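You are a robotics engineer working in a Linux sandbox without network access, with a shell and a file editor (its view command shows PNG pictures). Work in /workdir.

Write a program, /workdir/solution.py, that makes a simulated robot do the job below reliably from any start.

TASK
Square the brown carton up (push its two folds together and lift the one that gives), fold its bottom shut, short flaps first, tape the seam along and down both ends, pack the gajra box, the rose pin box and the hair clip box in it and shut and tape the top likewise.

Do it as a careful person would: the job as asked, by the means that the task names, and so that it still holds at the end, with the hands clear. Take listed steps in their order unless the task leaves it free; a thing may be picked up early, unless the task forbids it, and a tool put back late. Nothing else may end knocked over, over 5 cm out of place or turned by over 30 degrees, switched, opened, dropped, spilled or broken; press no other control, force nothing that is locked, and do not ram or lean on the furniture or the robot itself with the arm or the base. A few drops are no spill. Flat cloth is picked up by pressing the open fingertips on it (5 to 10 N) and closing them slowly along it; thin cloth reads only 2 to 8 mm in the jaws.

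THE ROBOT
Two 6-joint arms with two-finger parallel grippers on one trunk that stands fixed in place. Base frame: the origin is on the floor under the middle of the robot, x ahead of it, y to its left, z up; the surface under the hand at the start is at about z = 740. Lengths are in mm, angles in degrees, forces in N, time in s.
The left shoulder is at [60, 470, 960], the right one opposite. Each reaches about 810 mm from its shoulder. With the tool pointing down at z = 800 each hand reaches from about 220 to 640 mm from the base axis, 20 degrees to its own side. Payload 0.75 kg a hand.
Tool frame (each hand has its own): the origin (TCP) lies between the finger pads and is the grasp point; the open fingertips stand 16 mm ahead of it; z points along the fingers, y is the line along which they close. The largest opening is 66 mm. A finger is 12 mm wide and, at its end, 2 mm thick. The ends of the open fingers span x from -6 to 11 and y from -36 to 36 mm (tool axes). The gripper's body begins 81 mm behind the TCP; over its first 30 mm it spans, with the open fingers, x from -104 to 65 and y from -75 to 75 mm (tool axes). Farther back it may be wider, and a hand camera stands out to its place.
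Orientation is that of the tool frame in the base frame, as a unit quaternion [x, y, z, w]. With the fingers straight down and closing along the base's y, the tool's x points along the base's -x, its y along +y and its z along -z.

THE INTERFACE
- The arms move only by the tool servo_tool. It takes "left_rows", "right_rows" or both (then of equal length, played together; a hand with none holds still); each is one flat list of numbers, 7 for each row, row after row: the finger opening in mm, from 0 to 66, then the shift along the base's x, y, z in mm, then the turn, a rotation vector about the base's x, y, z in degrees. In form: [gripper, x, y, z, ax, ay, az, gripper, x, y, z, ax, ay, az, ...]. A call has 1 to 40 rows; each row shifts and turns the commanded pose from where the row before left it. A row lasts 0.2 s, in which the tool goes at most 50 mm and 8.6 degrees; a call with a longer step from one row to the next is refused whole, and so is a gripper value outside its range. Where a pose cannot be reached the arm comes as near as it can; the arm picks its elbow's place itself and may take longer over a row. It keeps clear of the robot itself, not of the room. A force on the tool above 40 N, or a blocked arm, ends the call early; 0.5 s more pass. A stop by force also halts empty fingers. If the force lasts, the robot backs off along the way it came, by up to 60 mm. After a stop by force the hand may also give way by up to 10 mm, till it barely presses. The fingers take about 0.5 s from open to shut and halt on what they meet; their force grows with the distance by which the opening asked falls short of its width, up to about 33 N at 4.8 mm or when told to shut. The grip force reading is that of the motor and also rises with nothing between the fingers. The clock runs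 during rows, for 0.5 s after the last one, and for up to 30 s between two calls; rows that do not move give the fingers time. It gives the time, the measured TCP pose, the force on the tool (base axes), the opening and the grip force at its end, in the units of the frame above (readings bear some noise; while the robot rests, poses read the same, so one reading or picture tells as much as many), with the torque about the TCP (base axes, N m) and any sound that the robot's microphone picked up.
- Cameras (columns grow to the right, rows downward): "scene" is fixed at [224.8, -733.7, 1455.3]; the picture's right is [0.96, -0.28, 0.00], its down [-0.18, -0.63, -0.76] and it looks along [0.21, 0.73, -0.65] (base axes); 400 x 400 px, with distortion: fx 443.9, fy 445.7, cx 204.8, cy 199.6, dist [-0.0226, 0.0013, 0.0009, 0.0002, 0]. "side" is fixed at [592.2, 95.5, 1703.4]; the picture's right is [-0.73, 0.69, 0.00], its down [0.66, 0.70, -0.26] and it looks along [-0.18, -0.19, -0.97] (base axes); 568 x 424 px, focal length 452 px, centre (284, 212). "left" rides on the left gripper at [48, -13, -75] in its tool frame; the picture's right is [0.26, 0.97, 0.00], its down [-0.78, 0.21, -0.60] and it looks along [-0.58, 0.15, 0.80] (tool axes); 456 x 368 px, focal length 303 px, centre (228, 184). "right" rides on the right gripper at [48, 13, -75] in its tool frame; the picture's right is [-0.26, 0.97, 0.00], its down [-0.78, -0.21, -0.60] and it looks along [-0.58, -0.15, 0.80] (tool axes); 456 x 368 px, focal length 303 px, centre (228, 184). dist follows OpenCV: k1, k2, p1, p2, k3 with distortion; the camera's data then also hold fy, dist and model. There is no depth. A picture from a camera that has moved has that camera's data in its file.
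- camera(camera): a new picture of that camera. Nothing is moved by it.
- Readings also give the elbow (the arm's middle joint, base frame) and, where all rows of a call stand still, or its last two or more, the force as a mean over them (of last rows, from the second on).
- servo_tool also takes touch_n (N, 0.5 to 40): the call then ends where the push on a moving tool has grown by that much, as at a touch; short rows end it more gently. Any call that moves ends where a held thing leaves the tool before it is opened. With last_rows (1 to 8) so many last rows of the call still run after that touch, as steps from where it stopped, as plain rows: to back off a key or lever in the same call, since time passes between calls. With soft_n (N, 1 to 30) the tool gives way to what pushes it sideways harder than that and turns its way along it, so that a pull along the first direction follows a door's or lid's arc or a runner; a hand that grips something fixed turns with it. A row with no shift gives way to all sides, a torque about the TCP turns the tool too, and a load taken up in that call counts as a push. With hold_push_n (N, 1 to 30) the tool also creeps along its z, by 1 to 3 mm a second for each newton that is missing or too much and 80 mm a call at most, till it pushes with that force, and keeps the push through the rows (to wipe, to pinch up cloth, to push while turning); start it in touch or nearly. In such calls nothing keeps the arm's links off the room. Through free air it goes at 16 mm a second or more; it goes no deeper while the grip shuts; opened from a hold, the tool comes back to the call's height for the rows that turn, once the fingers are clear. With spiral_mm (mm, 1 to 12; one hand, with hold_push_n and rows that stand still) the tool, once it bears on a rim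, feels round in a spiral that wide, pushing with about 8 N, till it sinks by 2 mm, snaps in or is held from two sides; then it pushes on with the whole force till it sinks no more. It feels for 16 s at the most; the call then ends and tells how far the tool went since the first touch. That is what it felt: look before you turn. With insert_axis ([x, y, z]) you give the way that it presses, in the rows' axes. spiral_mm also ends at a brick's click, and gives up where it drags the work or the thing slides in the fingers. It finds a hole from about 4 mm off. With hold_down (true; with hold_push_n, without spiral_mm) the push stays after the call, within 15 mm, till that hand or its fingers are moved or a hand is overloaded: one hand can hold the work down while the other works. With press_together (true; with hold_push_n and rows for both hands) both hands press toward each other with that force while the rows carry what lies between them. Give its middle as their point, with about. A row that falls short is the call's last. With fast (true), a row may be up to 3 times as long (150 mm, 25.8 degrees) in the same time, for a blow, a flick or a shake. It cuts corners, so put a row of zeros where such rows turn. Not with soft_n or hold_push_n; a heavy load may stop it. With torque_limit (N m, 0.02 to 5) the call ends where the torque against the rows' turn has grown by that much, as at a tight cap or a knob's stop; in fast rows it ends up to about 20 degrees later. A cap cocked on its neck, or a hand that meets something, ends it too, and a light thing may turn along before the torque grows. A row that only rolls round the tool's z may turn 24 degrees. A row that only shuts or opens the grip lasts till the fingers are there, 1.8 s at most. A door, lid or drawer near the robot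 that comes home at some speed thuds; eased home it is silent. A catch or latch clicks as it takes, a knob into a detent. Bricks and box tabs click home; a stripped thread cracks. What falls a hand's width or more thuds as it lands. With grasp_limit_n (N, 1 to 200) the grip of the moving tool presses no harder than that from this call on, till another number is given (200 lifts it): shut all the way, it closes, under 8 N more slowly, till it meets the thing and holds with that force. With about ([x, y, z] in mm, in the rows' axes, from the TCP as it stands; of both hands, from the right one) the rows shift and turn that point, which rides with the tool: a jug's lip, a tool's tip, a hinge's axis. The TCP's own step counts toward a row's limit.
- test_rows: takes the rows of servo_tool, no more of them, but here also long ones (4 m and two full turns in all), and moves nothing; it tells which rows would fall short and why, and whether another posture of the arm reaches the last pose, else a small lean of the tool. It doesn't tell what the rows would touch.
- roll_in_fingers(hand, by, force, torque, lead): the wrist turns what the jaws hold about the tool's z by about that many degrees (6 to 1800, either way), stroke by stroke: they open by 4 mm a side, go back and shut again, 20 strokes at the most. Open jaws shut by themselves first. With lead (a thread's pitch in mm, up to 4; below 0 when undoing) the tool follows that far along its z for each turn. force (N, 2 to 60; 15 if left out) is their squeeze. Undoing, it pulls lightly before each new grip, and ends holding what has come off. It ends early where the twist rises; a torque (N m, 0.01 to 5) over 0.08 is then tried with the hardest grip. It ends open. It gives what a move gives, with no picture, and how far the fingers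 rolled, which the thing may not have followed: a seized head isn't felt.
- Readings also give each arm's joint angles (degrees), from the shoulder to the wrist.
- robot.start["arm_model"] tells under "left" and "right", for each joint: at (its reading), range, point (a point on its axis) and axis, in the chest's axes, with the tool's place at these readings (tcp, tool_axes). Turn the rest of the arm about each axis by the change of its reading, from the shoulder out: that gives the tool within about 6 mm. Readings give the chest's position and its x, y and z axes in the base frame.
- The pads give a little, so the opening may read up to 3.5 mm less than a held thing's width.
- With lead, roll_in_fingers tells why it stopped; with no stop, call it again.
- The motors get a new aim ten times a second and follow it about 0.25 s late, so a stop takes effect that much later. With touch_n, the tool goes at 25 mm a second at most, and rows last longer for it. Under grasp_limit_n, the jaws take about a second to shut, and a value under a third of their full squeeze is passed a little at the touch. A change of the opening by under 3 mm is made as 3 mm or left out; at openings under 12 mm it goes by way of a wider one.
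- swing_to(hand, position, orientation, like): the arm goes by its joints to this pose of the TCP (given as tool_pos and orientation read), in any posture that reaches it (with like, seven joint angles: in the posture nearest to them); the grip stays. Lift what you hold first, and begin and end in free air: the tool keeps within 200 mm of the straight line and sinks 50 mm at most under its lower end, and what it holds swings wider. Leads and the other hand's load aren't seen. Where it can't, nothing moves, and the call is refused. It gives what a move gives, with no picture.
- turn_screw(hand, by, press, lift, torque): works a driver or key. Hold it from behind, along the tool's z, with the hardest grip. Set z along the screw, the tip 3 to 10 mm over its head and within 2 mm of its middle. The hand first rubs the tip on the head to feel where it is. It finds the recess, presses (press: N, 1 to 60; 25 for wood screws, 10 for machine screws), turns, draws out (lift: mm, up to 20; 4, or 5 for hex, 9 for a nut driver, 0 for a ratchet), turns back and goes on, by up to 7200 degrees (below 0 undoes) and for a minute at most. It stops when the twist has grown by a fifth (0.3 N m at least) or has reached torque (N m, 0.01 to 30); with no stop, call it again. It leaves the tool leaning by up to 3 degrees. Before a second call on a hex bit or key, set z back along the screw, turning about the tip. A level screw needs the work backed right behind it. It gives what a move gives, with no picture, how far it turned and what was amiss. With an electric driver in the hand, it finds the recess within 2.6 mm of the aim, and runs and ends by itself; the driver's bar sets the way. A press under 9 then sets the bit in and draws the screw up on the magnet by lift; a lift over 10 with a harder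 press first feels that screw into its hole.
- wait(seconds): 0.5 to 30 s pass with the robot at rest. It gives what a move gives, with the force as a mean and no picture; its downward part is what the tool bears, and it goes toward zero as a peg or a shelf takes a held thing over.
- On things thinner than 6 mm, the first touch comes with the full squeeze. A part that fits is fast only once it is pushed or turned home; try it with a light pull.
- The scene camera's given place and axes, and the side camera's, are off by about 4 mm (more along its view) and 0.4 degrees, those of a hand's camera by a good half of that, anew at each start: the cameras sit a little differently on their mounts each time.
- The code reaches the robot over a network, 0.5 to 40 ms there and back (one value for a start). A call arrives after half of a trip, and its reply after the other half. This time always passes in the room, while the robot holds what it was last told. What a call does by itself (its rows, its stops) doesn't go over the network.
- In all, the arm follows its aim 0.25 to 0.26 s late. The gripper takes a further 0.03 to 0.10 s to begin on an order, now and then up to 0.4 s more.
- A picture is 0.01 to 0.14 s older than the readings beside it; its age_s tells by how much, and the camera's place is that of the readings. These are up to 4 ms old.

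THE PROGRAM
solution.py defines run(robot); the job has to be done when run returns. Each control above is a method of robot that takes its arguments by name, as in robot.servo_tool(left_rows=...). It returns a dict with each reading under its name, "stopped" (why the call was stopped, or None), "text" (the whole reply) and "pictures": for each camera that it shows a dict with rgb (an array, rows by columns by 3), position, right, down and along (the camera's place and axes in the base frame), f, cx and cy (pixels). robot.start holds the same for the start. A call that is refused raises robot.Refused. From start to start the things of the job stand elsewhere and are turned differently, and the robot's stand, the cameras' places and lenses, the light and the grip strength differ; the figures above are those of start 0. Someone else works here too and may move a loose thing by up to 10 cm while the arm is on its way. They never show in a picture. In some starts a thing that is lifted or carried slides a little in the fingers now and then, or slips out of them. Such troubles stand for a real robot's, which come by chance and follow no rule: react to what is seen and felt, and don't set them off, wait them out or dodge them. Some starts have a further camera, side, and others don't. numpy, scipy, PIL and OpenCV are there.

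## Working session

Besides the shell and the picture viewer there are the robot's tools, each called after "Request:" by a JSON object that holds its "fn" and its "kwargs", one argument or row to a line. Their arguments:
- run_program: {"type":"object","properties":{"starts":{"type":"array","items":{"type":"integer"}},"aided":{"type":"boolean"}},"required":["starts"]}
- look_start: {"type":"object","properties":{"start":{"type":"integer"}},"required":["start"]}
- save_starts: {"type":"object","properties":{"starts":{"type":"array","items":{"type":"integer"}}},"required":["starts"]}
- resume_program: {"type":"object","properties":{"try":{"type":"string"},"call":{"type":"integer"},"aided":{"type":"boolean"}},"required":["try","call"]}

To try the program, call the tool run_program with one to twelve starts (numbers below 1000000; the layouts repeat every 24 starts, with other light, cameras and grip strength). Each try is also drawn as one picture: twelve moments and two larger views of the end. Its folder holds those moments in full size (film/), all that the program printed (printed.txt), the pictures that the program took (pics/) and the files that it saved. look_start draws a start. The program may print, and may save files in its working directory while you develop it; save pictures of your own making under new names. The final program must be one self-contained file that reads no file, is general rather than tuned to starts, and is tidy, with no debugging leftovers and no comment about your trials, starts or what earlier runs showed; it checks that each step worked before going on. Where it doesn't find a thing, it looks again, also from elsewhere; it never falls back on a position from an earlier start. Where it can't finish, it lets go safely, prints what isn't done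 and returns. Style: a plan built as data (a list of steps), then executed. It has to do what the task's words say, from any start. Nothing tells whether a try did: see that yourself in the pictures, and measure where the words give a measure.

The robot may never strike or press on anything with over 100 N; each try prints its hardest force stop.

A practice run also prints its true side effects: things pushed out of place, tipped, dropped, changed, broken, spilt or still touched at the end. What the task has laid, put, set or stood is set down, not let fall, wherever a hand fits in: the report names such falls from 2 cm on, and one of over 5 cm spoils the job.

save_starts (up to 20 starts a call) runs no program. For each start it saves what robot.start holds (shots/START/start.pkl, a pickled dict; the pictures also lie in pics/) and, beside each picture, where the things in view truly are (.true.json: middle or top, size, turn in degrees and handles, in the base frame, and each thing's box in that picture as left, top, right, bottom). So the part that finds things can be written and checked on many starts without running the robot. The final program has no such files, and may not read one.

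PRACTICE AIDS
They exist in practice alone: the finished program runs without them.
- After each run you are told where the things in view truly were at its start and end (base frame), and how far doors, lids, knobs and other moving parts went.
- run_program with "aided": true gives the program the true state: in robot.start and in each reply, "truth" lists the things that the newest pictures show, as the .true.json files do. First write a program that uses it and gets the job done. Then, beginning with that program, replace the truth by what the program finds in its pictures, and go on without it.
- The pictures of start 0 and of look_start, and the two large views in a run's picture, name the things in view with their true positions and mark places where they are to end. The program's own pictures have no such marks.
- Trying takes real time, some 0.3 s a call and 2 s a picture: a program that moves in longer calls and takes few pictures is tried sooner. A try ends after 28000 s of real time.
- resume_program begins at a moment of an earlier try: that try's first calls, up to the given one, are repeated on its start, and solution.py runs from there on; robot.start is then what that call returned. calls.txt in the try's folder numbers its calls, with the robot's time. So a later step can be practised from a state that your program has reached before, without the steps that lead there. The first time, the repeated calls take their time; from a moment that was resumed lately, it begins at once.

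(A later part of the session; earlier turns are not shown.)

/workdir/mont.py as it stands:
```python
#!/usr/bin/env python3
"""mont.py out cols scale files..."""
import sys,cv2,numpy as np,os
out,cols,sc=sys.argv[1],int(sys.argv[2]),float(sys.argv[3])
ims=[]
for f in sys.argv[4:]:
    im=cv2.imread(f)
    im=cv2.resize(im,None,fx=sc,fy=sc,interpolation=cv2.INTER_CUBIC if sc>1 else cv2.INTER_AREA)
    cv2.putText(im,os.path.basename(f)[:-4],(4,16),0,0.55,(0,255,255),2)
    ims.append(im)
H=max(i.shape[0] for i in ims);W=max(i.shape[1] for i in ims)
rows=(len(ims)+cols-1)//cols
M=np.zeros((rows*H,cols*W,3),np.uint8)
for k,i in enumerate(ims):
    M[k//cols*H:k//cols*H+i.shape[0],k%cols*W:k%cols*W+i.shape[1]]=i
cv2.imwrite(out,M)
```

```bash
cd /workdir && grep -n "def " src/job.py; sed -n '/def fetch_gun/,/def push_aside/p' src/job.py
```

```text
12:    def __init__(self, robot):
24:    def obstacles(self, *without):
29:    def other_arm(self, hand):
33:    def must(self, **move):
37:    def glide(self, hand, stops, opening, push):
42:    def go(self, hand, way, without=(), load=None):
51:    def is_resting(self, hand):
54:    def rest(self, *hands):
59:    def back_off(self, hand, distance, opening=None):
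62:    def pinch(self, hand, surely=True):
67:    def pick(self, hand, options, what, *without):
73:    def release(self, hand, opening):
77:    def withdraw(self, hand):
94:    def let_go(self):
103:    def look_about(self):
115:    def find(self, name, search, views=None):
122:    def find_box(self, name, views=None):
131:    def find_gun(self, views=None):
135:    def find_carton(self, *keys, hands=()):
137:        def search(views):
147:    def find_flaps(self):
156:    def confirm(self, thing):
162:    def take_stock(self, views):
181:    def survey(self):
185:    def look_round(self, hand, target):
204:    def calibrate(self):
225:    def squeeze_spot(self):
229:    def fold_spot(self, y=-165):
233:    def pack_spot(self):
236:    def square_spot(self):
239:    def seam_spot(self):
243:    def work_area(self):
250:    def grips(self, box, depth=20):
257:    def pull_closer(self, box):
275:    def take_box(self, hand, name, choices):
302:    def put_box(self, hand, box, grip):
310:    def is_free(self, box, blocks, gap):
316:    def parking(self, box, grip):
327:    def clear_table(self):
349:    def find_stance(self):
360:    def slide_flat(self):
384:    def squeeze_open(self):
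395:        def stop(angle, force, roll, pitch):
399:        def lifter(angle, force, height=0):
403:        def squeeze(*arc, rest=1):
410:        def gives_way(crease):
444:    def stand_up(self):
471:    def bend_square(self):
509:    def carry(self, goal, held, lift=14):
522:    def hold_right_flap(self, goal, height):
537:    def bring_to(self, goal):
548:    def fold_short_flap(self, side):
555:        def at(R, angle, radius, tilt, gap, opening=None):
578:    def shut_long_flaps(self):
591:        def side(angle, opening=0, back=0, force=3):
596:        def pusher(angle, force=0, off=0):
601:        def straddle(height, across, force):
604:        def bend_both():
648:    def is_taped(self):
651:    def free_spot(self):
655:    def handle_gun(self, gun, options):
657:        def approach(way):
660:        def rated(cost, way, first, second):
677:    def hoists(self, gun):
679:        def raised(gun, angle, up, *grip):
690:    def drags(self, gun):
700:    def fetch_gun(self):
710:    def lift_gun(self):
723:    def carry_gun(self, tip, R):
727:    def turning(self):
735:    def take_gun(self):
748:    def put_gun(self):
760:    def roller(self, along, height, lean, aside=0, skew=0, tilt=0, drag=0):
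769:    def aim_gun(self, find):
783:    def roll(self, *places, step=6, **pose):
789:    def roll_top(self, first, last, aside):
792:        def comfort(pose):
813:    def roll_wall(self, end, aside):
824:        def twisted(along, height, offset=0):
828:        def press(height, tries):
849:    def until_taped(self, part, least, stroke):
857:    def tack_seam(self):
877:    def tape_seam(self):
885:    def end_taping(self):
898:    def look_at_wall(self, side, turn):
913:    def check_tape(self):
917:        def is_bare(place):
937:    def push_aside(self):
939:        def beside(carton, gap):
959:    def turn_over(self):
970:                def at(gap, force, z, angle, f=0):
989:    def bend_left_flap(self, tilts, stroke, leave):
1002:    def open_flap(self):
1015:    def raise_flap(self):
1028:    def hand_over(self, name):
1053:    def pack(self, name, slot):
1080:    def packing_grips(self, box):
    def fetch_gun(self):
        """Sets the gun right where a fall has left it with the wrong side up, out of easy reach or at the table's end."""
        for attempt in range(5 if self.gun_home else 0):
            gun = self.find_gun()
            way = gun_grip(gun)
            handy = gun.at(-125)[1] > self.edge - 775 and ease("right", [way, way.shifted(Z * 40)], self.obstacles(gun)[1:])
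            if handy and not gun.roll:
                return
            self.handle_gun(gun, [*self.drags(gun), *(self.hoists(gun) if handy and gun.roll == 180 else ())])

    def lift_gun(self):
        """Grips the handle from above, the hand's small camera toward the nose, and lifts the gun."""
        gun = self.find_gun()
        way, self.gun_home = gun_grip(gun), self.gun_home or gun
        self.go("right", way.shifted(Z * 70, 55))
        self.confirm(gun)
        self.must(right=touch_down(way), step=10)
        self.rig.grip("right", 0, 5)
        if not 14 < self.rig.width("right") < 28 or gun.roll:
            raise Trouble("the fingers did not get the gun's handle")
        self.held["right"] = (gun,)
        self.must(right=with_gun(way.shifted(Z * 160)), step=12)

    def carry_gun(self, tip, R):
        gun = self.held["right"][0]
        self.go("right", Way(tip, R, 0, GUN_WEIGHT), [self.gun], in_hand(gun, gun_grip(gun)))

    def turning(self):
        """Postures, low over the bare part of the table, in which the right arm turns the gun nose down. The straight
        wrist lies between the middle two."""
        spot = (self.free_spot() - SHOULDER["right"])[:2]
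        waist, out = azimuth(spot), (np.linalg.norm(spot) - 495) / 5.2
        return [vec(waist, out + 13, 96 - out, 0, 45, 0), vec(waist, out, 113 - out, 0, 21, 0),
                vec(waist, out, 113 - out, 0, -21, 0), vec(waist - 12, out + 6, 120 - out, -42, -66, 28)]

    def take_gun(self):
        """Lifts the gun, turns it nose down and eases the grip for a moment, so that it hangs straight."""
        turning = self.turning()
        self.lift_gun()
        self.carry_gun(*chain("right", turning[0])[:2])
        self.glide("right", turning[1:2], 0, GUN_WEIGHT)
        self.rig.swing("right", turning[2], GUN_WEIGHT)
        self.glide("right", turning[3:], 0, GUN_WEIGHT)
        for squeeze in (12, 200):
            self.must(right=self.rig.goal["right"], rest=5, options={"grasp_limit_n": squeeze})
        if self.rig.width("right") < 12:
            raise Trouble("the gun has slipped out")

    def put_gun(self):
        way, turning = gun_grip(self.gun_home), self.turning()
        if self.rig.q["right"][4] < 0:
            self.glide("right", turning[:1:-1], 0, GUN_WEIGHT)
            self.rig.swing("right", turning[1], GUN_WEIGHT)
            self.glide("right", turning[:1], 0, GUN_WEIGHT)
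        self.carry_gun(way.tip + Z * 160, way.R)
        self.must(right=[way.shifted(Z * 25, 0, GUN_WEIGHT), way.shifted(0, 0)], step=8, rest=2)
        self.release("right", 55)
        self.back_off("right", 80)
        self.rest("right")

    def roller(self, along, height, lean, aside=0, skew=0, tilt=0, drag=0):
        """The waypoint that puts the gun's roller over the seam, along and above its middle. Skew turns the gun about
        the vertical, and tilt raises the fingers by so much at most toward the level."""
        carton, t = self.carton, az(self.carton.yaw)
        G = rot(Z, skew) @ gun_axes(t, lean)
        G = rot(t, np.clip(np.degrees(np.arcsin((G @ self.gun_hold.R)[2, 2])) - 4, -tilt, 0)) @ G
        place = carton.at(along, aside, carton.top() + height)
        return Way(place + G @ self.gun_hold.tip, G @ self.gun_hold.R, 0, GUN_WEIGHT + t * drag)

    def aim_gun(self, find):
        """The gun pivots in the fingers, so where its roller is has to be seen."""
        for height in (45, 32, 32, 32):
            self.must(right=self.roller(-70, height, 15), step=12, turn=4, rest=1, free=0.7)
            expected = Nose(*self.carton.at(-70)[:2], self.carton.yaw, self.carton.top() + height, 15)
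            nose = find(expected)
            if nose and abs(nose.swing - nose.aside / 3.3) < 9:
                G, (tip, R) = replace(nose, swing=nose.aside / 3.3).axes(), self.rig.pose("right")
                self.gun_hold = Way(G.T @ (tip - nose.at(0, nose.aside, nose.z)), G.T @ R, self.rig.width("right"))
                if height < 40 and max(abs(nose.aside), abs(nose.z - expected.z)) < 8:
                    break
        if self.gun_hold.grip is None:
            raise Trouble("the gun's roller is not to be seen over the seam")

    def roll(self, *places, step=6, **pose):
        """Takes the roller through places given as along, height and lean. Returns how often tape unrolled."""
        before = self.rig.rips
        self.must(right=[self.roller(*place, **pose) for place in places], step=step, turn=4, rest=1)
        return self.rig.rips - before

    def roll_top(self, first, last, aside):
        """Sets the roller down on the seam and draws it along, keeping up the pressure. The handle leans the way it
        goes, so that the drag does not twist the gun. The touch also tells how far the gun has slid in the fingers."""
        def comfort(pose):
            ways = [self.roller(along, height, lean, **pose) for along in (first, last) for height in (45, -10)]
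            return min(margin("right", ways, self.rig.q["right"]), 5) - pose["skew"] / 12 - pose["tilt"] / 3

        lean = 12 + 11 * np.sign(last)
        pose = max((dict(aside=aside, skew=skew, tilt=tilt) for skew in (0, 6, 12) for tilt in (0, 4, 8, 12)), key=comfort)
        self.roll((first, 45, 12), step=14, **pose)
        height, rips, touches = 4, 0, []
        for along in np.linspace(first, last, 1 + abs(last - first) // 25):
            for attempt in range(8 if abs(along) < 85 else 1):
                moving = along != first
                rips += self.roll((along, height, lean if moving else 12), drag=2 * np.sign(last) * moving, **pose)
                lag = self.rig.lag("right")[2]
                touch, height = height + lag, max(height - np.clip(20 - lag, -4, 8), -40)
                if lag > 17:
                    break
            touches.append(touch)
        self.roll((last, 45, lean), step=10, **pose)
        self.gun_hold.tip[0] -= np.median(touches) - ROLLER
        return rips

    def roll_wall(self, end, aside):
        """Sets the roller against a short wall and presses until the tape unrolls: at the near wall by moving in, at
        the far one by twisting the hand. The gun gives way by prying the fingers open. Returns in how many places tape
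        unrolled; if in none, the gun may have slid, which a touch of the top tells."""
        self.find_carton(hands=["left"])
        rig, offset, shut = self.rig, np.zeros(3), self.gun_hold.grip
        along, lean, advance, turn = (116, 60, 6, 0) if end > 0 else (110, -12, 0, 3.5)
        approach = [(0, 60, 15), (end * 138, 40, max(lean, 0))]
        self.roll(*approach, step=12, aside=aside, tilt=30)
        twist = max(3.3 * (rig.width("right") - shut), 0)

        def twisted(along, height, offset=0):
            way = self.roller(end * along, height, lean, aside)
            return Way(way.tip + offset, rot(np.cross(Z, az(self.carton.yaw)), end * twist) @ way.R, 0, GUN_WEIGHT)

        def press(height, tries):
            nonlocal along, twist, offset
            before = rig.rips
            for attempt in range(tries):
                self.must(right=twisted(along, height, offset), step=5, turn=3, rest=1)
                if rig.rips > before:
                    return True
                offset = np.clip(offset + 0.8 * (twisted(along, height).tip - rig.pose("right")[0]), -20, 20)
                pried = rig.width("right") - shut
                if pried < 5.5 and np.linalg.norm(rig.lag("right")) < 45:
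                    along, twist = along - advance, max(twist + turn, 3.3 * pried)
            return False

        self.must(right=twisted(138, -20), step=12, turn=4)
        done = press(-20, 9) and 1 + (press(-45, 2) or press(5, 4))
        self.roll((end * 138, -20, lean), aside=aside)
        self.roll(*approach[::-1], step=12, aside=aside, tilt=30)
        if not done:
            self.roll_top(0, -25, aside)
        return done

    def until_taped(self, part, least, stroke):
        """Repeats a stroke, more to one side or the other, until the tape has unrolled often enough."""
        for aside in self.aside + vec(0, -12, 12, -27, 27)[:3 if "wall" in part else 5]:
            if part not in self.taped and stroke(aside) >= least:
                self.aside, self.taped = aside, self.taped | {part}
        if part not in self.taped:
            raise Trouble(f"the tape does not stick to the {part}")

    def tack_seam(self):
        """Tapes a patch over the seam, so that the left hand can go over to holding the carton from the side."""
        if self.is_taped():
            return
        rig, find = self.rig, self.eyes.sight_along(self.carton)
        self.take_gun()
        self.gun_hold = Way(vec(-185, 33, -18), rot(Y, -8) @ DOWN @ HALF_TURN)
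        ready = self.roller(-70, 60, 15)
        self.glide("right", [joints("right", ready.tip, ready.R, rig.q["right"])], 0, GUN_WEIGHT)
        self.aim_gun(find)
        self.aside = 0
        self.until_taped("seam's far half", 4, lambda aside: self.roll_top(-8, -110, aside - CREEP / 3))
        self.roll((-145, 55, -5), step=12)
        self.must(left=rig.goal["left"].shifted(Z * 50), step=12)
        self.rest("left")
        hinge, o = self.find_carton().hinge("left")
        hold = Way(hinge + Z * CARD - o * 16, leaning(-o, 52), 50)
        self.go("left", hold.shifted(Z * 35, 50))
        self.must(left=[hold, hold.shifted(0, 50, -Z * 6), hold.shifted(0, 50, -Z * 18)], step=4, rest=2)

    def tape_seam(self):
        if self.is_taped():
            return
        self.find_carton(hands=["left"])
        self.until_taped("seam's near half", 6, lambda aside: self.roll_top(-42, 110, aside - CREEP * 2 / 3))
        self.until_taped("far wall", 2, lambda aside: self.roll_wall(-1, aside - CREEP))
        self.until_taped("near wall", 2, lambda aside: self.roll_wall(1, aside))

    def end_taping(self):
        if "right" in self.held:
            self.must(left=self.rig.goal["left"].shifted(Z * 60 + self.carton.hinge("left")[1] * 30), step=12)
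            self.put_gun()
            self.rest("left")
        for tolerance in (36, 48, 70, 100):
            self.fetch_gun()
            if self.find_gun().apart(self.gun_home) < tolerance:
                return
            self.lift_gun()
            self.put_gun()
        raise Trouble("the gun does not get back to its place")

    def look_at_wall(self, side, turn):
        """Pictures of a short wall from the right hand's camera, from about so far round."""
        (hinge, out), options = self.carton.hinge(side), []
        for heading, rise, roll in product(range(-60, 61, 20), (35, 45, 55), range(0, 360, 30)):
            sight = -rot(Z, heading) @ out * cos(rise) - Z * sin(rise)
            way = viewpoint("right", hinge - Z * 20, tool(sight, az(roll)) @ tool(SIGHT["right"], Y).T, 280)
            twist = np.abs(joints("right", way.tip, way.R)[[3, 5]]).sum()
            options.append((abs(heading - turn) / 5 + rise / 10 + twist / 30, [way, way.shifted(-Z * 15, 66)], way))
        way = choose("right", options, self.obstacles())
        if way is None:
            return []
        self.go("right", way)
        self.rig.move(right=self.rig.goal["right"], free=0.1)
        return [self.eyes.view("right")]

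    def check_tape(self):
        """Looks for gaps in the tape, and once more from elsewhere if there seem to be any."""
        carton, views = self.find_carton(), self.eyes.views()

        def is_bare(place):
            stripes = [view.stripe(place, az(carton.yaw + 90)) for view in views
                       if place[2] == carton.top() or unit(view.origin - place) @ level(place - carton.at()) > 0.25]
            return max((stripe for stripe in stripes if stripe is not None), default=1) < 0.15

        for turn in (0, -50):
            views += self.look_at_wall("far", turn) + self.look_at_wall("near", -turn)
            gaps = [part for part, places in carton.tape().items() if any(map(is_bare, places))]
            if not gaps:
                break
        self.rest("right")
        self.gaps += gaps
        self.taped -= {part for part in gaps if self.gaps.count(part) < 3}
        if not self.is_taped():
            raise Trouble("the tape has a gap on the " + " and the ".join(gaps))
        for part in gaps:
            print(f"Perhaps not done: the tape on the {part}.")

    # ------------------------------------------------------------ turning over and packing

    def push_aside(self):
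```

```bash
cd /workdir && cat runs/123_start51/log.txt | cut -c1-170 | sed -n 20,100p; ls runs/123_start51/pics | grep right | head -50; grep -n "def stripe" -A22 src/eyes.py; grep -n "def tape" -A12 src/shapes.py; cat src/dev.py
```

```text
  roll_top -8 -4 rips 5 g22
== 13 tape_seam  [564|226] L[364 29 909] e[-2 -1 4] F[0 0 30] g50 lag52 R[538 -67 1137] e[1 0 1] F[-4 -2 -5] g22 lag26 T 344,-14,159 sh89 f90,90,90,90 roller[-147. -6. 56
   HEARD snap rip
  roll_top -42 -8 rips 7 g22
   HEARD snap
   HEARD snap
  roll_wall -1 -12 rips 2 g22
   HEARD snap
  roll_wall 1 0 rips 2 g23
== 14 end_taping  [631|263] L[364 29 909] e[-2 -1 4] F[0 0 31] g50 lag52 R[323 -31 1147] e[1 -1 0] F[-2 -1 -5] g23 lag27 T 343,-16,160 sh89 f90,90,90,90 roller[18. -9. 55
== 15 check_tape  [670|278] T 343,-16,160 sh89 f90,90,90,90
  stripes [60, 66, 71, 73] [70, 73, 84, 85] [127, 221] [0, -1]
!! TROUBLE ['check_tape:2285', 'check_tape:1961']
   [716|296] T 343,-16,160 sh89 f90,90,90,90
Trying to shut and tape the bottom: the tape has a gap on the far wall.
== 10 fetch_gun  [722|300] T 343,-16,160 sh89 f90,90,90,90
== 11 shut_long_flaps  [722|302] T 343,-16,160 sh89 f90,90,90,90
  carton 348,-20,161 sh88 f90,90,90,90 err 3,-8,1 T 344,-12,160 sh89 f90,90,90,90
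  carton 348,-20,161 sh88 f90,90,90,90 err 3,-8,1 T 344,-12,160 sh89 f90,90,90,90
== 12 tack_seam  [757|315] L[263 4 906] e[-8 -2 0] F[-1 -2 19] g66 T 344,-12,160 sh89 f90,90,90,90
  nose -12,4 sw-5 344,-12,160 sh89 f90,90,90,90 roller[-69. 7. 49.] lean14 sw6 tw-3 rel[ 1. -13. 1.] in[-181. 36. -22.]
  nose 1,-1 sw0 344,-12,160 sh89 f90,90,90,90 roller[-69. -5. 32.] lean14 sw2 tw-1 rel[ 0. -13. 1.] in[-180. 36. -22.]
== 13 tape_seam  [821|343] L[362 39 909] e[-3 2 4] F[-1 0 29] g50 lag50 R[534 -70 1142] e[-2 -2 2] F[-4 -2 -5] g22 T 343,-9,160 sh89 f90,90,90,90 roller[-146. -3. 60.] le
   HEARD snap
  roll_wall -1 -12 rips 2 g22
== 14 end_taping  [845|358] L[362 39 909] e[-3 2 4] F[-1 0 31] g50 lag50 R[321 -24 1144] e[0 1 -4] F[3 2 -4] g22 lag28 T 342,-9,160 sh89 f90,90,90,90 roller[3. 17. 57.] l
== 15 check_tape  [884|373] T 343,-8,160 sh89 f90,90,90,90
  stripes [63, 66, 71, 71] [72, 75, 82, 82] [70, 156] [2, -1]
!! TROUBLE ['check_tape:2285', 'check_tape:1961']
   [930|391] T 343,-8,160 sh89 f90,90,90,90
Trying to shut and tape the bottom: the tape has a gap on the far wall.
== 10 fetch_gun  [935|395] T 343,-8,160 sh89 f90,90,90,90
== 11 shut_long_flaps  [935|397] T 343,-8,160 sh89 f90,90,90,90
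  carton 348,-12,161 sh88 f90,90,90,90 err 4,-8,1 T 344,-4,160 sh89 f90,90,90,90
  carton 348,-12,161 sh88 f90,90,90,90 err 4,-8,1 T 344,-4,160 sh89 f90,90,90,90
== 12 tack_seam  [971|410] L[264 13 906] e[-5 -1 0] F[0 -2 19] g66 T 344,-4,160 sh89 f90,90,90,90
  nose 21,8 sw7 344,-4,159 sh89 f90,90,90,90 roller[-68. -24. 54.] lean14 sw-5 tw-0 rel[0. -3. 1.] in[-178. 35. -21.]
  nose 0,0 sw1 344,-4,159 sh89 f90,90,90,90 roller[-67. -4. 33.] lean14 sw2 tw-2 rel[0. -3. 1.] in[-179. 36. -21.]
== 13 tape_seam  [1034|438] L[364 45 910] e[1 0 5] F[0 0 29] g50 lag52 R[536 -60 1142] e[1 -3 4] F[-4 -2 -5] g22 T 341,-2,159 sh89 f90,90,90,90 roller[-150. -2. 61.] lean
   HEARD snap
  roll_wall -1 -12 rips 2 g22
== 14 end_taping  [1057|452] L[364 45 910] e[1 0 5] F[-1 0 30] g50 lag52 R[332 13 1146] e[0 -1 -3] F[3 3 -4] g22 lag30 T 341,-2,159 sh89 f90,90,90,90 roller[4. 13. 57.] l
== 15 check_tape  [1096|467] T 341,-2,159 sh89 f90,90,90,90
  stripes [63, 66, 69, 64] [74, 76, 77, 76] [18, 116] [40, 36]
== 16 push_aside  [1131|478] T 341,-2,159 sh89 f90,90,90,90
== 17 turn_over  [1148|485] T 308,-95,178 sh89 f90,90,90,90
== 18 open_flap  [1192|498] T 359,-94,183 sh91 f0,-0,-0,0
== 19 hand_over gajra [1246|518] T 375,-235,163 sh91 f0,0,-0,-63
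  close left gajra 234,151,197 err -12,-9,6
== 20 pack gajra -1 [1301|542] T 375,-235,163 sh91 f0,0,-0,-63
== 21 hand_over hair  [1342|559] T 375,-235,163 sh91 f0,0,-0,-63
== 22 pack hair  1 [1368|575] T 375,-235,163 sh91 f0,0,-0,-63
== 23 hand_over rose  [1412|593] T 375,-235,163 sh91 f0,0,-0,-63
== 24 pack rose  0 [1442|609] T 375,-235,163 sh91 f0,0,-0,-63
== 25 fold_short_flap near [1487|627] T 375,-235,163 sh91 f0,0,-0,-63
== 26 fold_short_flap far [1517|639] T 368,-234,163 sh91 f74,0,-0,-63
== 27 raise_flap  [1545|651] T 373,-234,162 sh91 f74,0,70,-63
== 28 fetch_gun  [1602|671] T 378,-20,162 sh91 f74,0,70,-10
== 29 shut_long_flaps  [1602|673] T 378,-20,162 sh91 f74,0,70,-10
== 30 tack_seam  [1664|697] L[302 4 837] e[-2 1 -5] F[2 -3 15] g65 T 375,-14,162 sh91 f90,90,90,90
  nose 20,4 sw7 375,-14,162 sh91 f90,90,90,90 roller[-63. -22. 50.] lean15 sw-5 tw2 rel[-0. -3. 0.] in[-182. 36. -22.]
  nose 0,0 sw1 375,-14,162 sh91 f90,90,90,90 roller[-63. -3. 34.] lean14 sw1 tw1 rel[-1. -3. 1.] in[-182. 35. -21.]
  roll_top -8 -4 rips 5 g22
== 31 tape_seam  [1745|735] L[388 41 840] e[-3 3 -1] F[2 -1 23] g50 lag45 R[566 -65 1071] e[4 -4 3] F[-4 -2 -4] g22 lag27 T 372,-10,161 sh91 f90,90,90,90 roller[-147. -16
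   HEARD snap rip
  roll_top -42 -8 rips 8 g22
   HEARD snap
   HEARD snap
  roll_wall -1 -12 rips 2 g22
   HEARD rip snap rip
   HEARD snap
  roll_wall 1 0 rips 2 g22
== 32 end_taping  [1809|770] L[388 42 840] e[-3 3 -1] F[2 -2 24] g50 lag45 R[363 -8 1079] e[3 -3 -1] F[-1 -1 -6] g22 lag31 T 372,-10,161 sh91 f90,90,90,90 roller[ 9. -11.
== 33 check_tape  [1848|785] T 372,-10,161 sh91 f90,90,90,90
  stripes [72, 81, 86, 86] [91, 85, 77, 74] [65, 106] [43, 44]
== END [1882|796] T 372,-10,161 sh91 f90,90,90,90
real 2611s
000_right.json
000_right.png
032_right.json
032_right.png
037_right.json
037_right.png
042_right.json
042_right.png
047_right.json
047_right.png
316_right.json
316_right.png
319_right.json
319_right.png
322_right.json
322_right.png
325_right.json
325_right.png
413_right.json
413_right.png
416_right.json
416_right.png
419_right.json
419_right.png
422_right.json
422_right.png
508_right.json
508_right.png
511_right.json
511_right.png
580_right.json
580_right.png
614_right.json
614_right.png
648_right.json
648_right.png
826_right.json
826_right.png
829_right.json
829_right.png
74:    def stripe(self, place, across):
75-        """How much the colour at a place differs from that on either side of it; None where they are hidden."""
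76-        points = place + vec(-48, -42, -36, -8, 0, 8, 36, 42, 48).reshape(3, 3, 1) * across
77-        if self.sample(cv2.erode(self.clear, np.ones((3, 3))), points).min() > 0.9:
78-            one, middle, other = self.sample(cv2.blur(self.log, (3, 3)), points).mean(axis=1)
79-            return np.linalg.norm(middle - (one + other) / 2)
80-
81-    def rim(self, thing, reach):
82-        """Points on a thing's outline, in its own axes, with the outline's normal and the pixel where its colour ends."""
83-        corners, evidence = thing.corners(), self.evidence(thing.colour())
84-        depths, pixels = (corners - self.origin) @ self.axes[2], self.project(corners)
85-        if depths.min() < 30:
86-            return []
87-        hull, found = cv2.convexHull(pixels.astype(np.float32), returnPoints=False)[:, 0], []
88-        span = int(reach * self.lens["f"] / depths.mean()) + 5
89-        for i, j in zip(hull, np.roll(hull, -1)):
90-            count = min(int(np.linalg.norm(pixels[j] - pixels[i]) / 7), 14)
91-            for point in np.linspace(corners[i], corners[j], 2 * count + 1)[1::2]:
92-                normal = unit(pixels[j] - pixels[i])[::-1] * (1, -1)
93-                line = np.float32(self.project(point) + np.arange(-span, span, 0.25)[:, None] * normal)
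94-                values = cv2.remap(evidence, line[None, :, 0], line[None, :, 1], cv2.INTER_LINEAR)[0]
95-                drop = np.convolve(values, np.arange(-14, 15).clip(-1, 1) / 28, "valid")
96-                if drop.max() > 0.7:
169:    def tape(self):
170-        """Places along the middle of the tape, for each of its parts."""
171-        top, half = self.top(), np.arange(13, 100, 25)
172-        ends = {side: self.at(end * (LENGTH / 2 + CARD), 0, top) for side, end in zip(SHORT, (1, -1))}
173-        return {"seam's near half": [self.at(along, 0, top) for along in half],
174-                "seam's far half": [self.at(-along, 0, top) for along in half],
175-                **{side + " wall": [edge - Z * 16, edge - Z * 41] for side, edge in ends.items()}}
176-
177-    def faces(self):
178-        k, faces = self.frame()[3], []
179-        for side in SIDES:
180-            (upper, out), lower = self.hinge(side), self.hinge(side, -1)[0]
181-            along = np.cross(k, out) * (WIDTH if side in SHORT else LENGTH) / 2

import pickle, builtins, traceback, time, json
np.set_printoptions(precision=0,suppress=True,linewidth=200)
_LOG=open('log.txt','a')
def print(*a,**k): builtins.print(*a,file=_LOG,flush=True,**k)
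TRUTH={}; SHOTS=[]; SNAPS=[]; OPT=globals().get('OPT',{})
class Spy:
    def __init__(s,robot): s.r=robot; s.start=robot.start; s.Refused=robot.Refused; s.last=robot.start; s.n=OPT.get('call',0); s.take(robot.start)
    def take(s,r):
        for t in r.get('truth',[]): TRUTH[t['name']]=t; t['n']=s.n
        if 'left_tool_pos' in r: s.last=r
        for k in r:
            if 'out of reach' in k: print('   SHORT',k[:5],r[k][:130])
        if r.get('heard') and (OPT.get('verbose') or set(r['heard'].split(', '))!={'rip'}): print('   HEARD',r['heard'].replace(', ',' '))
        if r.get('stopped'): print('   STOPPED',r['stopped'][:110])
        return r
    def __getattr__(s,name):
        if name.startswith('__'): raise AttributeError(name)
        def f(**kw):
            s.n+=1; r=s.take(getattr(s.r,name)(**kw))
            if name=='camera': SHOTS.append((s.n,kw['camera'],{k:v for k,v in s.last.items() if k not in('text','pictures','arm_model','truth')},dict(TRUTH)))
            return r
        return f
def true_carton(like):
    T=TRUTH
    if 'brown carton left wall' not in T or 'brown carton back wall' not in T: return None
    L,B=T['brown carton left wall'],T['brown carton back wall']; e=vec(*B['centre'])-vec(*B['pivot']); k=vec(*L['axis']); a=L['now']
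    pl=vec(*L['pivot']); pb=vec(*B['pivot']); e=unit(e); c=2*vec(*L['centre'])-pl; s=unit(vec(*L['centre'])-pl)
    F=T.get('brown carton'); m=(vec(*F['centre'])+vec(*B['centre']))/2 if F and F.get('n')==B.get('n') else vec(*B['centre'])+(vec(*L['centre'])-pl)*np.sign((vec(*L['centre'])-pb)@(vec(*L['centre'])-pl))
    yaw=like.yaw+wrap(azimuth(e)-like.yaw,180); out=replace(like,x=m[0],y=m[1],yaw=yaw,shear=a if like.stance!='upright' else 180-a); out.z=m[2]; out.tilt=np.degrees(np.arccos(abs(k[2])))
    if like.stance!='lying':
        for n in('front','back','left','right'):
            f=T.get(f"brown carton {n} {'top' if like.stance=='upright' else 'bottom'} flap")
            if f: d=vec(*f['pivot'])-m; setattr(out,SIDES[int(round((azimuth(d)-yaw)/90))%4],f['now'])
    return out
def cs(c): return f"{c.x:.0f},{c.y:.0f},{c.yaw:.0f} sh{c.shear:.0f}"+(f" f{c.near:.0f},{c.right:.0f},{c.far:.0f},{c.left:.0f}" if c.stance!='lying' else '')
def truegun(R):
    from scipy.optimize import least_squares
    g=TRUTH['red tape gun']; cc=vec(*g['centre']); d=cc-vec(*g['handles'][0]); G0=R@HALF_TURN@DOWN
    G=rmat(least_squares(lambda w:np.r_[rmat(w)@G0@vec(93.7,17.8,0)-d,(np.degrees(np.arccos((rmat(w)@G0)[2,2]))-g['tilt'])*1.5,.3*w@G0[:,0]],vec(0,0,0)).x)@G0
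    return cc+G@vec(141.5,-50.5,0),G,G0
def status(job):
    rig=job.rig; o=f"[{rig.reading['time_s']:.0f}|{rig.robot.n}]"
    for h in HANDS:
        p,R=rig.pose(h)
        if h in job.rests and np.linalg.norm(p-job.rests[h].tip)<30: continue
        if h not in OPT.get('hands',HANDS): continue
        o+=f" {h[0].upper()}{p.round().astype(int)} e{(p-rig.goal[h].tip).round().astype(int)} F{rig.force(h).round().astype(int)} g{rig.width(h):.0f}"+(f" lag{lag:.0f}" if (lag:=np.linalg.norm(rig.sent[h][0]-p+R[:,2]*TIP))>25 else '')
    c=job.carton and true_carton(job.carton)
    if c: o+=' T '+cs(c)+(f' tilt{c.tilt:.0f}' if 1.5<c.tilt<88.5 else '')
    g=TRUTH.get('red tape gun')
    if g and g['tilt']>25 and job.carton:
        r,G,G0=truegun(rig.pose('right')[1]); r=r-c.at(z=c.hinge('left')[0][2]+CARD); t=az(c.yaw)
        o+=f" roller{vec(r@t,r@az(c.yaw-90),r[2])} lean{np.degrees(np.arctan2(-G[:,0]@t,-G[2,0])):.0f} sw{np.degrees(np.arcsin(G[:,0]@np.cross(t,Z))):.0f} tw{np.degrees(np.arcsin(G[:,2]@t)):.0f} rel{rvec(G.T@G0)} in{(rig.pose('right')[0]-truegun(rig.pose('right')[1])[0])@G}"
    return o.replace('[ ','[').replace('  ',' ').replace('  ',' ')
def wrap_method(cls,name,after):
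    f=getattr(cls,name)
    def g(s,*a,**k):
        r=f(s,*a,**k); after(s,r,*a,**k); return r
    setattr(cls,name,g)
def _fc(s,r,*a,**k):
    c=true_carton(r)
    if c and (OPT.get('all') or r.apart(c)>8 or abs(r.shear-c.shear)>6 or max(abs(r.left-c.left),abs(r.right-c.right))>15): print(f"  carton {cs(r)} err {r.x-c.x:.0f},{r.y-c.y:.0f},{r.yaw-c.yaw:.0f} T {cs(c)}")
def _th(name,r,tag):
    t=TRUTH.get(name)
    if t and r and not OPT.get('all') and np.hypot(r.x-t['centre'][0],r.y-t['centre'][1])+abs(wrap(r.yaw-t['yaw'],180))<7: return
    if t and r: print(f"  {tag} {name[:5]} {r.x:.0f},{r.y:.0f},{r.yaw:.0f} err {r.x-t['centre'][0]:.0f},{r.y-t['centre'][1]:.0f},{wrap(r.yaw-t['yaw'],180):.0f}")
    else: print(' ',tag,name,r and (round(r.x),round(r.y),round(r.yaw)))
wrap_method(Job,'find_carton',_fc)
wrap_method(Job,'find_flaps',_fc)
wrap_method(Job,'find_stance',lambda s,r:_fc(s,s.carton))
def _hm(s,thing):
    match=Match(s.views(),thing,100); share,area=match.share(thing); d=match.climb(thing,8,2,pull=2).apart(thing)
    if share<.6 or d>8: print(f'  moved? {type(thing).__name__} share {share:.2f} area {area:.0f} d {d:.0f}')
    return area>1200 and (share<0.3 or d>15)
Eyes.has_moved=_hm
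wrap_method(Job,'find_box',lambda s,r,n,*a:_th(n,r,'box'))
wrap_method(Job,'find_gun',lambda s,r,*a:_th('red tape gun',r,'gun'))
wrap_method(Eyes,'close_look',lambda s,r,h,t:_th(getattr(t,'name','red tape gun'),r,'close '+h))
def _cal(s,r):
    print(f"  table {s.front:.0f},{s.edge:.0f} leaflet {s.leaflet.x:.0f},{s.leaflet.y:.0f} carton {cs(s.carton)} T {cs(true_carton(s.carton)) if true_carton(s.carton) else ''}",*[np.array2string(v,precision=1) for v in [*s.rig.zero.values()]])
wrap_method(Job,'take_stock',lambda s,r,v:_cal(s,r))
JOB=[]; NT=[]; STEP=[0]
for _n in('roll_top','roll_wall'): wrap_method(Job,_n,lambda s,r,*a,n=_n:print(' ',n,a[0],round(a[-1]),'rips',r,f'g{s.rig.width("right"):.0f}'))
_sa=Eyes.sight_along
def _sight(s,c):
    f=_sa(s,c)
    def g(n):
        r=f(n); print('  nose',r and f'{r.aside:.0f},{r.z-n.z:.0f} sw{r.swing:.0f}',status(JOB[0]).split(' T ')[-1]); return r
    return g
Eyes.sight_along=_sight
_TR=open('trace.txt','w')
def _mv(s,r,**k):
    import sys
    f=sys._getframe(2); names=[]
    while f and len(names)<2:
        if f.f_code.co_name not in('g','f','must','_checked','shift','<lambda>','execute'): names.append(f.f_code.co_name)
        f=f.f_back
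    builtins.print(STEP[-1],'<'.join(names),status(JOB[0]),s.reading.get('heard',''),s.stop[:60],file=_TR,flush=True)
    if (OPT.get('verbose') or STEP[-1] in OPT.get('vs',())) and not k.get('free'):
        if OPT.get('verbose',0)>1: s.robot.camera(camera=OPT.get('cam','side'))
        print('  ',status(JOB[0]))
wrap_method(Rig,'move',_mv)
_move=Rig.move
def _checked(s,**kw):
    for h in HANDS:
        if h in kw and not kw.get('free'):
            ws=kw[h] if isinstance(kw[h],list) else [kw[h]]; mg=margin(h,[s.goal[h]]+ws,s.q[h])
            if mg<0: print('   margin',h,ws[-1].tip.round(),s.q[h].round(),'->',joints(h,ws[-1].tip,ws[-1].R,s.q[h]).round(),round(mg))
    return _move(s,**kw)
Rig.move=_checked
_st=View.stripe; STR={}
def _stripe(v,p,a):
    r=_st(v,p,a)
    if r is not None: k=tuple(p.round()); STR[k]=max(STR.get(k,0),r)
    return r
View.stripe=_stripe
_ct=Job.check_tape
def check_tape(s):
    STR.clear()
    try: _ct(s)
    finally: print('  stripes',*[[int(100*STR.get(tuple(p.round()),-.01)) for p in ps] for ps in s.carton.tape().values()])
SEALING[-1]=(check_tape,)
def flat(o):
    if isinstance(o,(Job,Rig,Eyes,Way,Block,Thing)): return ('@',type(o).__name__,{k:flat(v) for k,v in o.__dict__.items() if k not in('robot','reading','first') and not(k=='rig' and isinstance(o,Eyes))})
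    if isinstance(o,dict): return {k:flat(v) for k,v in o.items()}
    if isinstance(o,(list,tuple)): return [flat(v) for v in o]
    return o
def unflat(o):
    if isinstance(o,tuple) and len(o)==3 and isinstance(o[0],str) and o[0]=='@':
        x=object.__new__(globals()[o[1]]); x.__dict__.update({k:unflat(v) for k,v in o[2].items()}); return x
    if isinstance(o,dict): return {k:unflat(v) for k,v in o.items()}
    if isinstance(o,list): return [unflat(v) for v in o]
    return o
def upgrade(job):
    e=job.eyes
    if 'doubt' in e.__dict__:
        e.brown={k:v['carton'] for k,v in e.__dict__.pop('doubt').items()}; e.decoys=np.zeros((0,4,3))
        if job.leaflet: e.set_decoys([],job.leaflet.faces(),[quad(vec(job.front+x,job.edge-y,TABLE),X*50,Y*50) for x,y in product(range(50,600,100),(860,960,1060))])
def run(robot):
    import zlib
    if OPT.get('states'): OPT.update(OPT['states'][min(OPT['states'],key=lambda t:abs(t-robot.start['time_s']))])
    spy=Spy(robot); job=Job(spy); first=OPT.get('first',0); t0=time.time()
    if 'state' in OPT:
        st,T=pickle.loads(zlib.decompress(OPT['state'])); old=unflat(st); TRUTH.update(T)
        for k in('rig','eyes'): getattr(job,k).__dict__.update(old.__dict__.pop(k).__dict__)
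        job.__dict__.update(old.__dict__); upgrade(job)
    JOB.append(job); i=-1; LAST=OPT.get('last',first+OPT.get('n',99)-1)
    class Done(Exception): pass
    def snap(i): SNAPS.append((i,spy.last['time_s'],spy.n,zlib.compress(pickle.dumps((flat(job),TRUTH)))))
    skip=[first]
    def logged(i,action):
        def f(job,*a):
            if i<skip[0]: return
            skip[0]=0; snap(i); STEP.append(i)
            if i>LAST: raise Done
            print(f'== {i} {action.__name__} {" ".join(str(x)[:5] for x in a)} {status(job)}')
            try: action(job,*a)
            except (Trouble,spy.Refused) as e:
                tb=traceback.extract_tb(e.__traceback__); print('!! TROUBLE',[f'{t.name}:{t.lineno}' for t in tb][1:][-4:])
                spy.camera(camera=job.eyes.fixed[-1]); print('  ',status(job))
                NT.append(i)
                if OPT.get('plain') or len(NT)>=OPT.get('cap',4) or NT.count(i)>=OPT.get('cap1',3): raise RuntimeError(str(e))
                raise
        return f
    try:
        for name,steps in PLAN:
            mine=[]
            for action,*a in steps: i+=1; mine.append((logged(i,action),*a))
            if not execute(job,name,mine): print('!! GAVE UP',name); break
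        else: snap(i+1); print('== END',status(job))
    except Done: print('== PAUSE',status(job))
    except Exception as e:
        tb=traceback.extract_tb(e.__traceback__); print('!! FAILED',repr(e),[f'{t.name}:{t.lineno}' for t in tb][-5:])
        for c in job.eyes.fixed: spy.camera(camera=c)
        print(status(job))
    print(f'real {time.time()-t0:.0f}s')
    pickle.dump((SNAPS,SHOTS),open('data.pkl','wb'))
```

```bash
cd /workdir && P=runs/123_start51/pics; python3 mont.py m.png 4 1 $P/316_right.png $P/319_right.png $P/322_right.png $P/325_right.png $P/413_right.png $P/416_right.png $P/508_right.png $P/511_right.png $P/826_right.png $P/829_right.png
```

```text
(no output)
```

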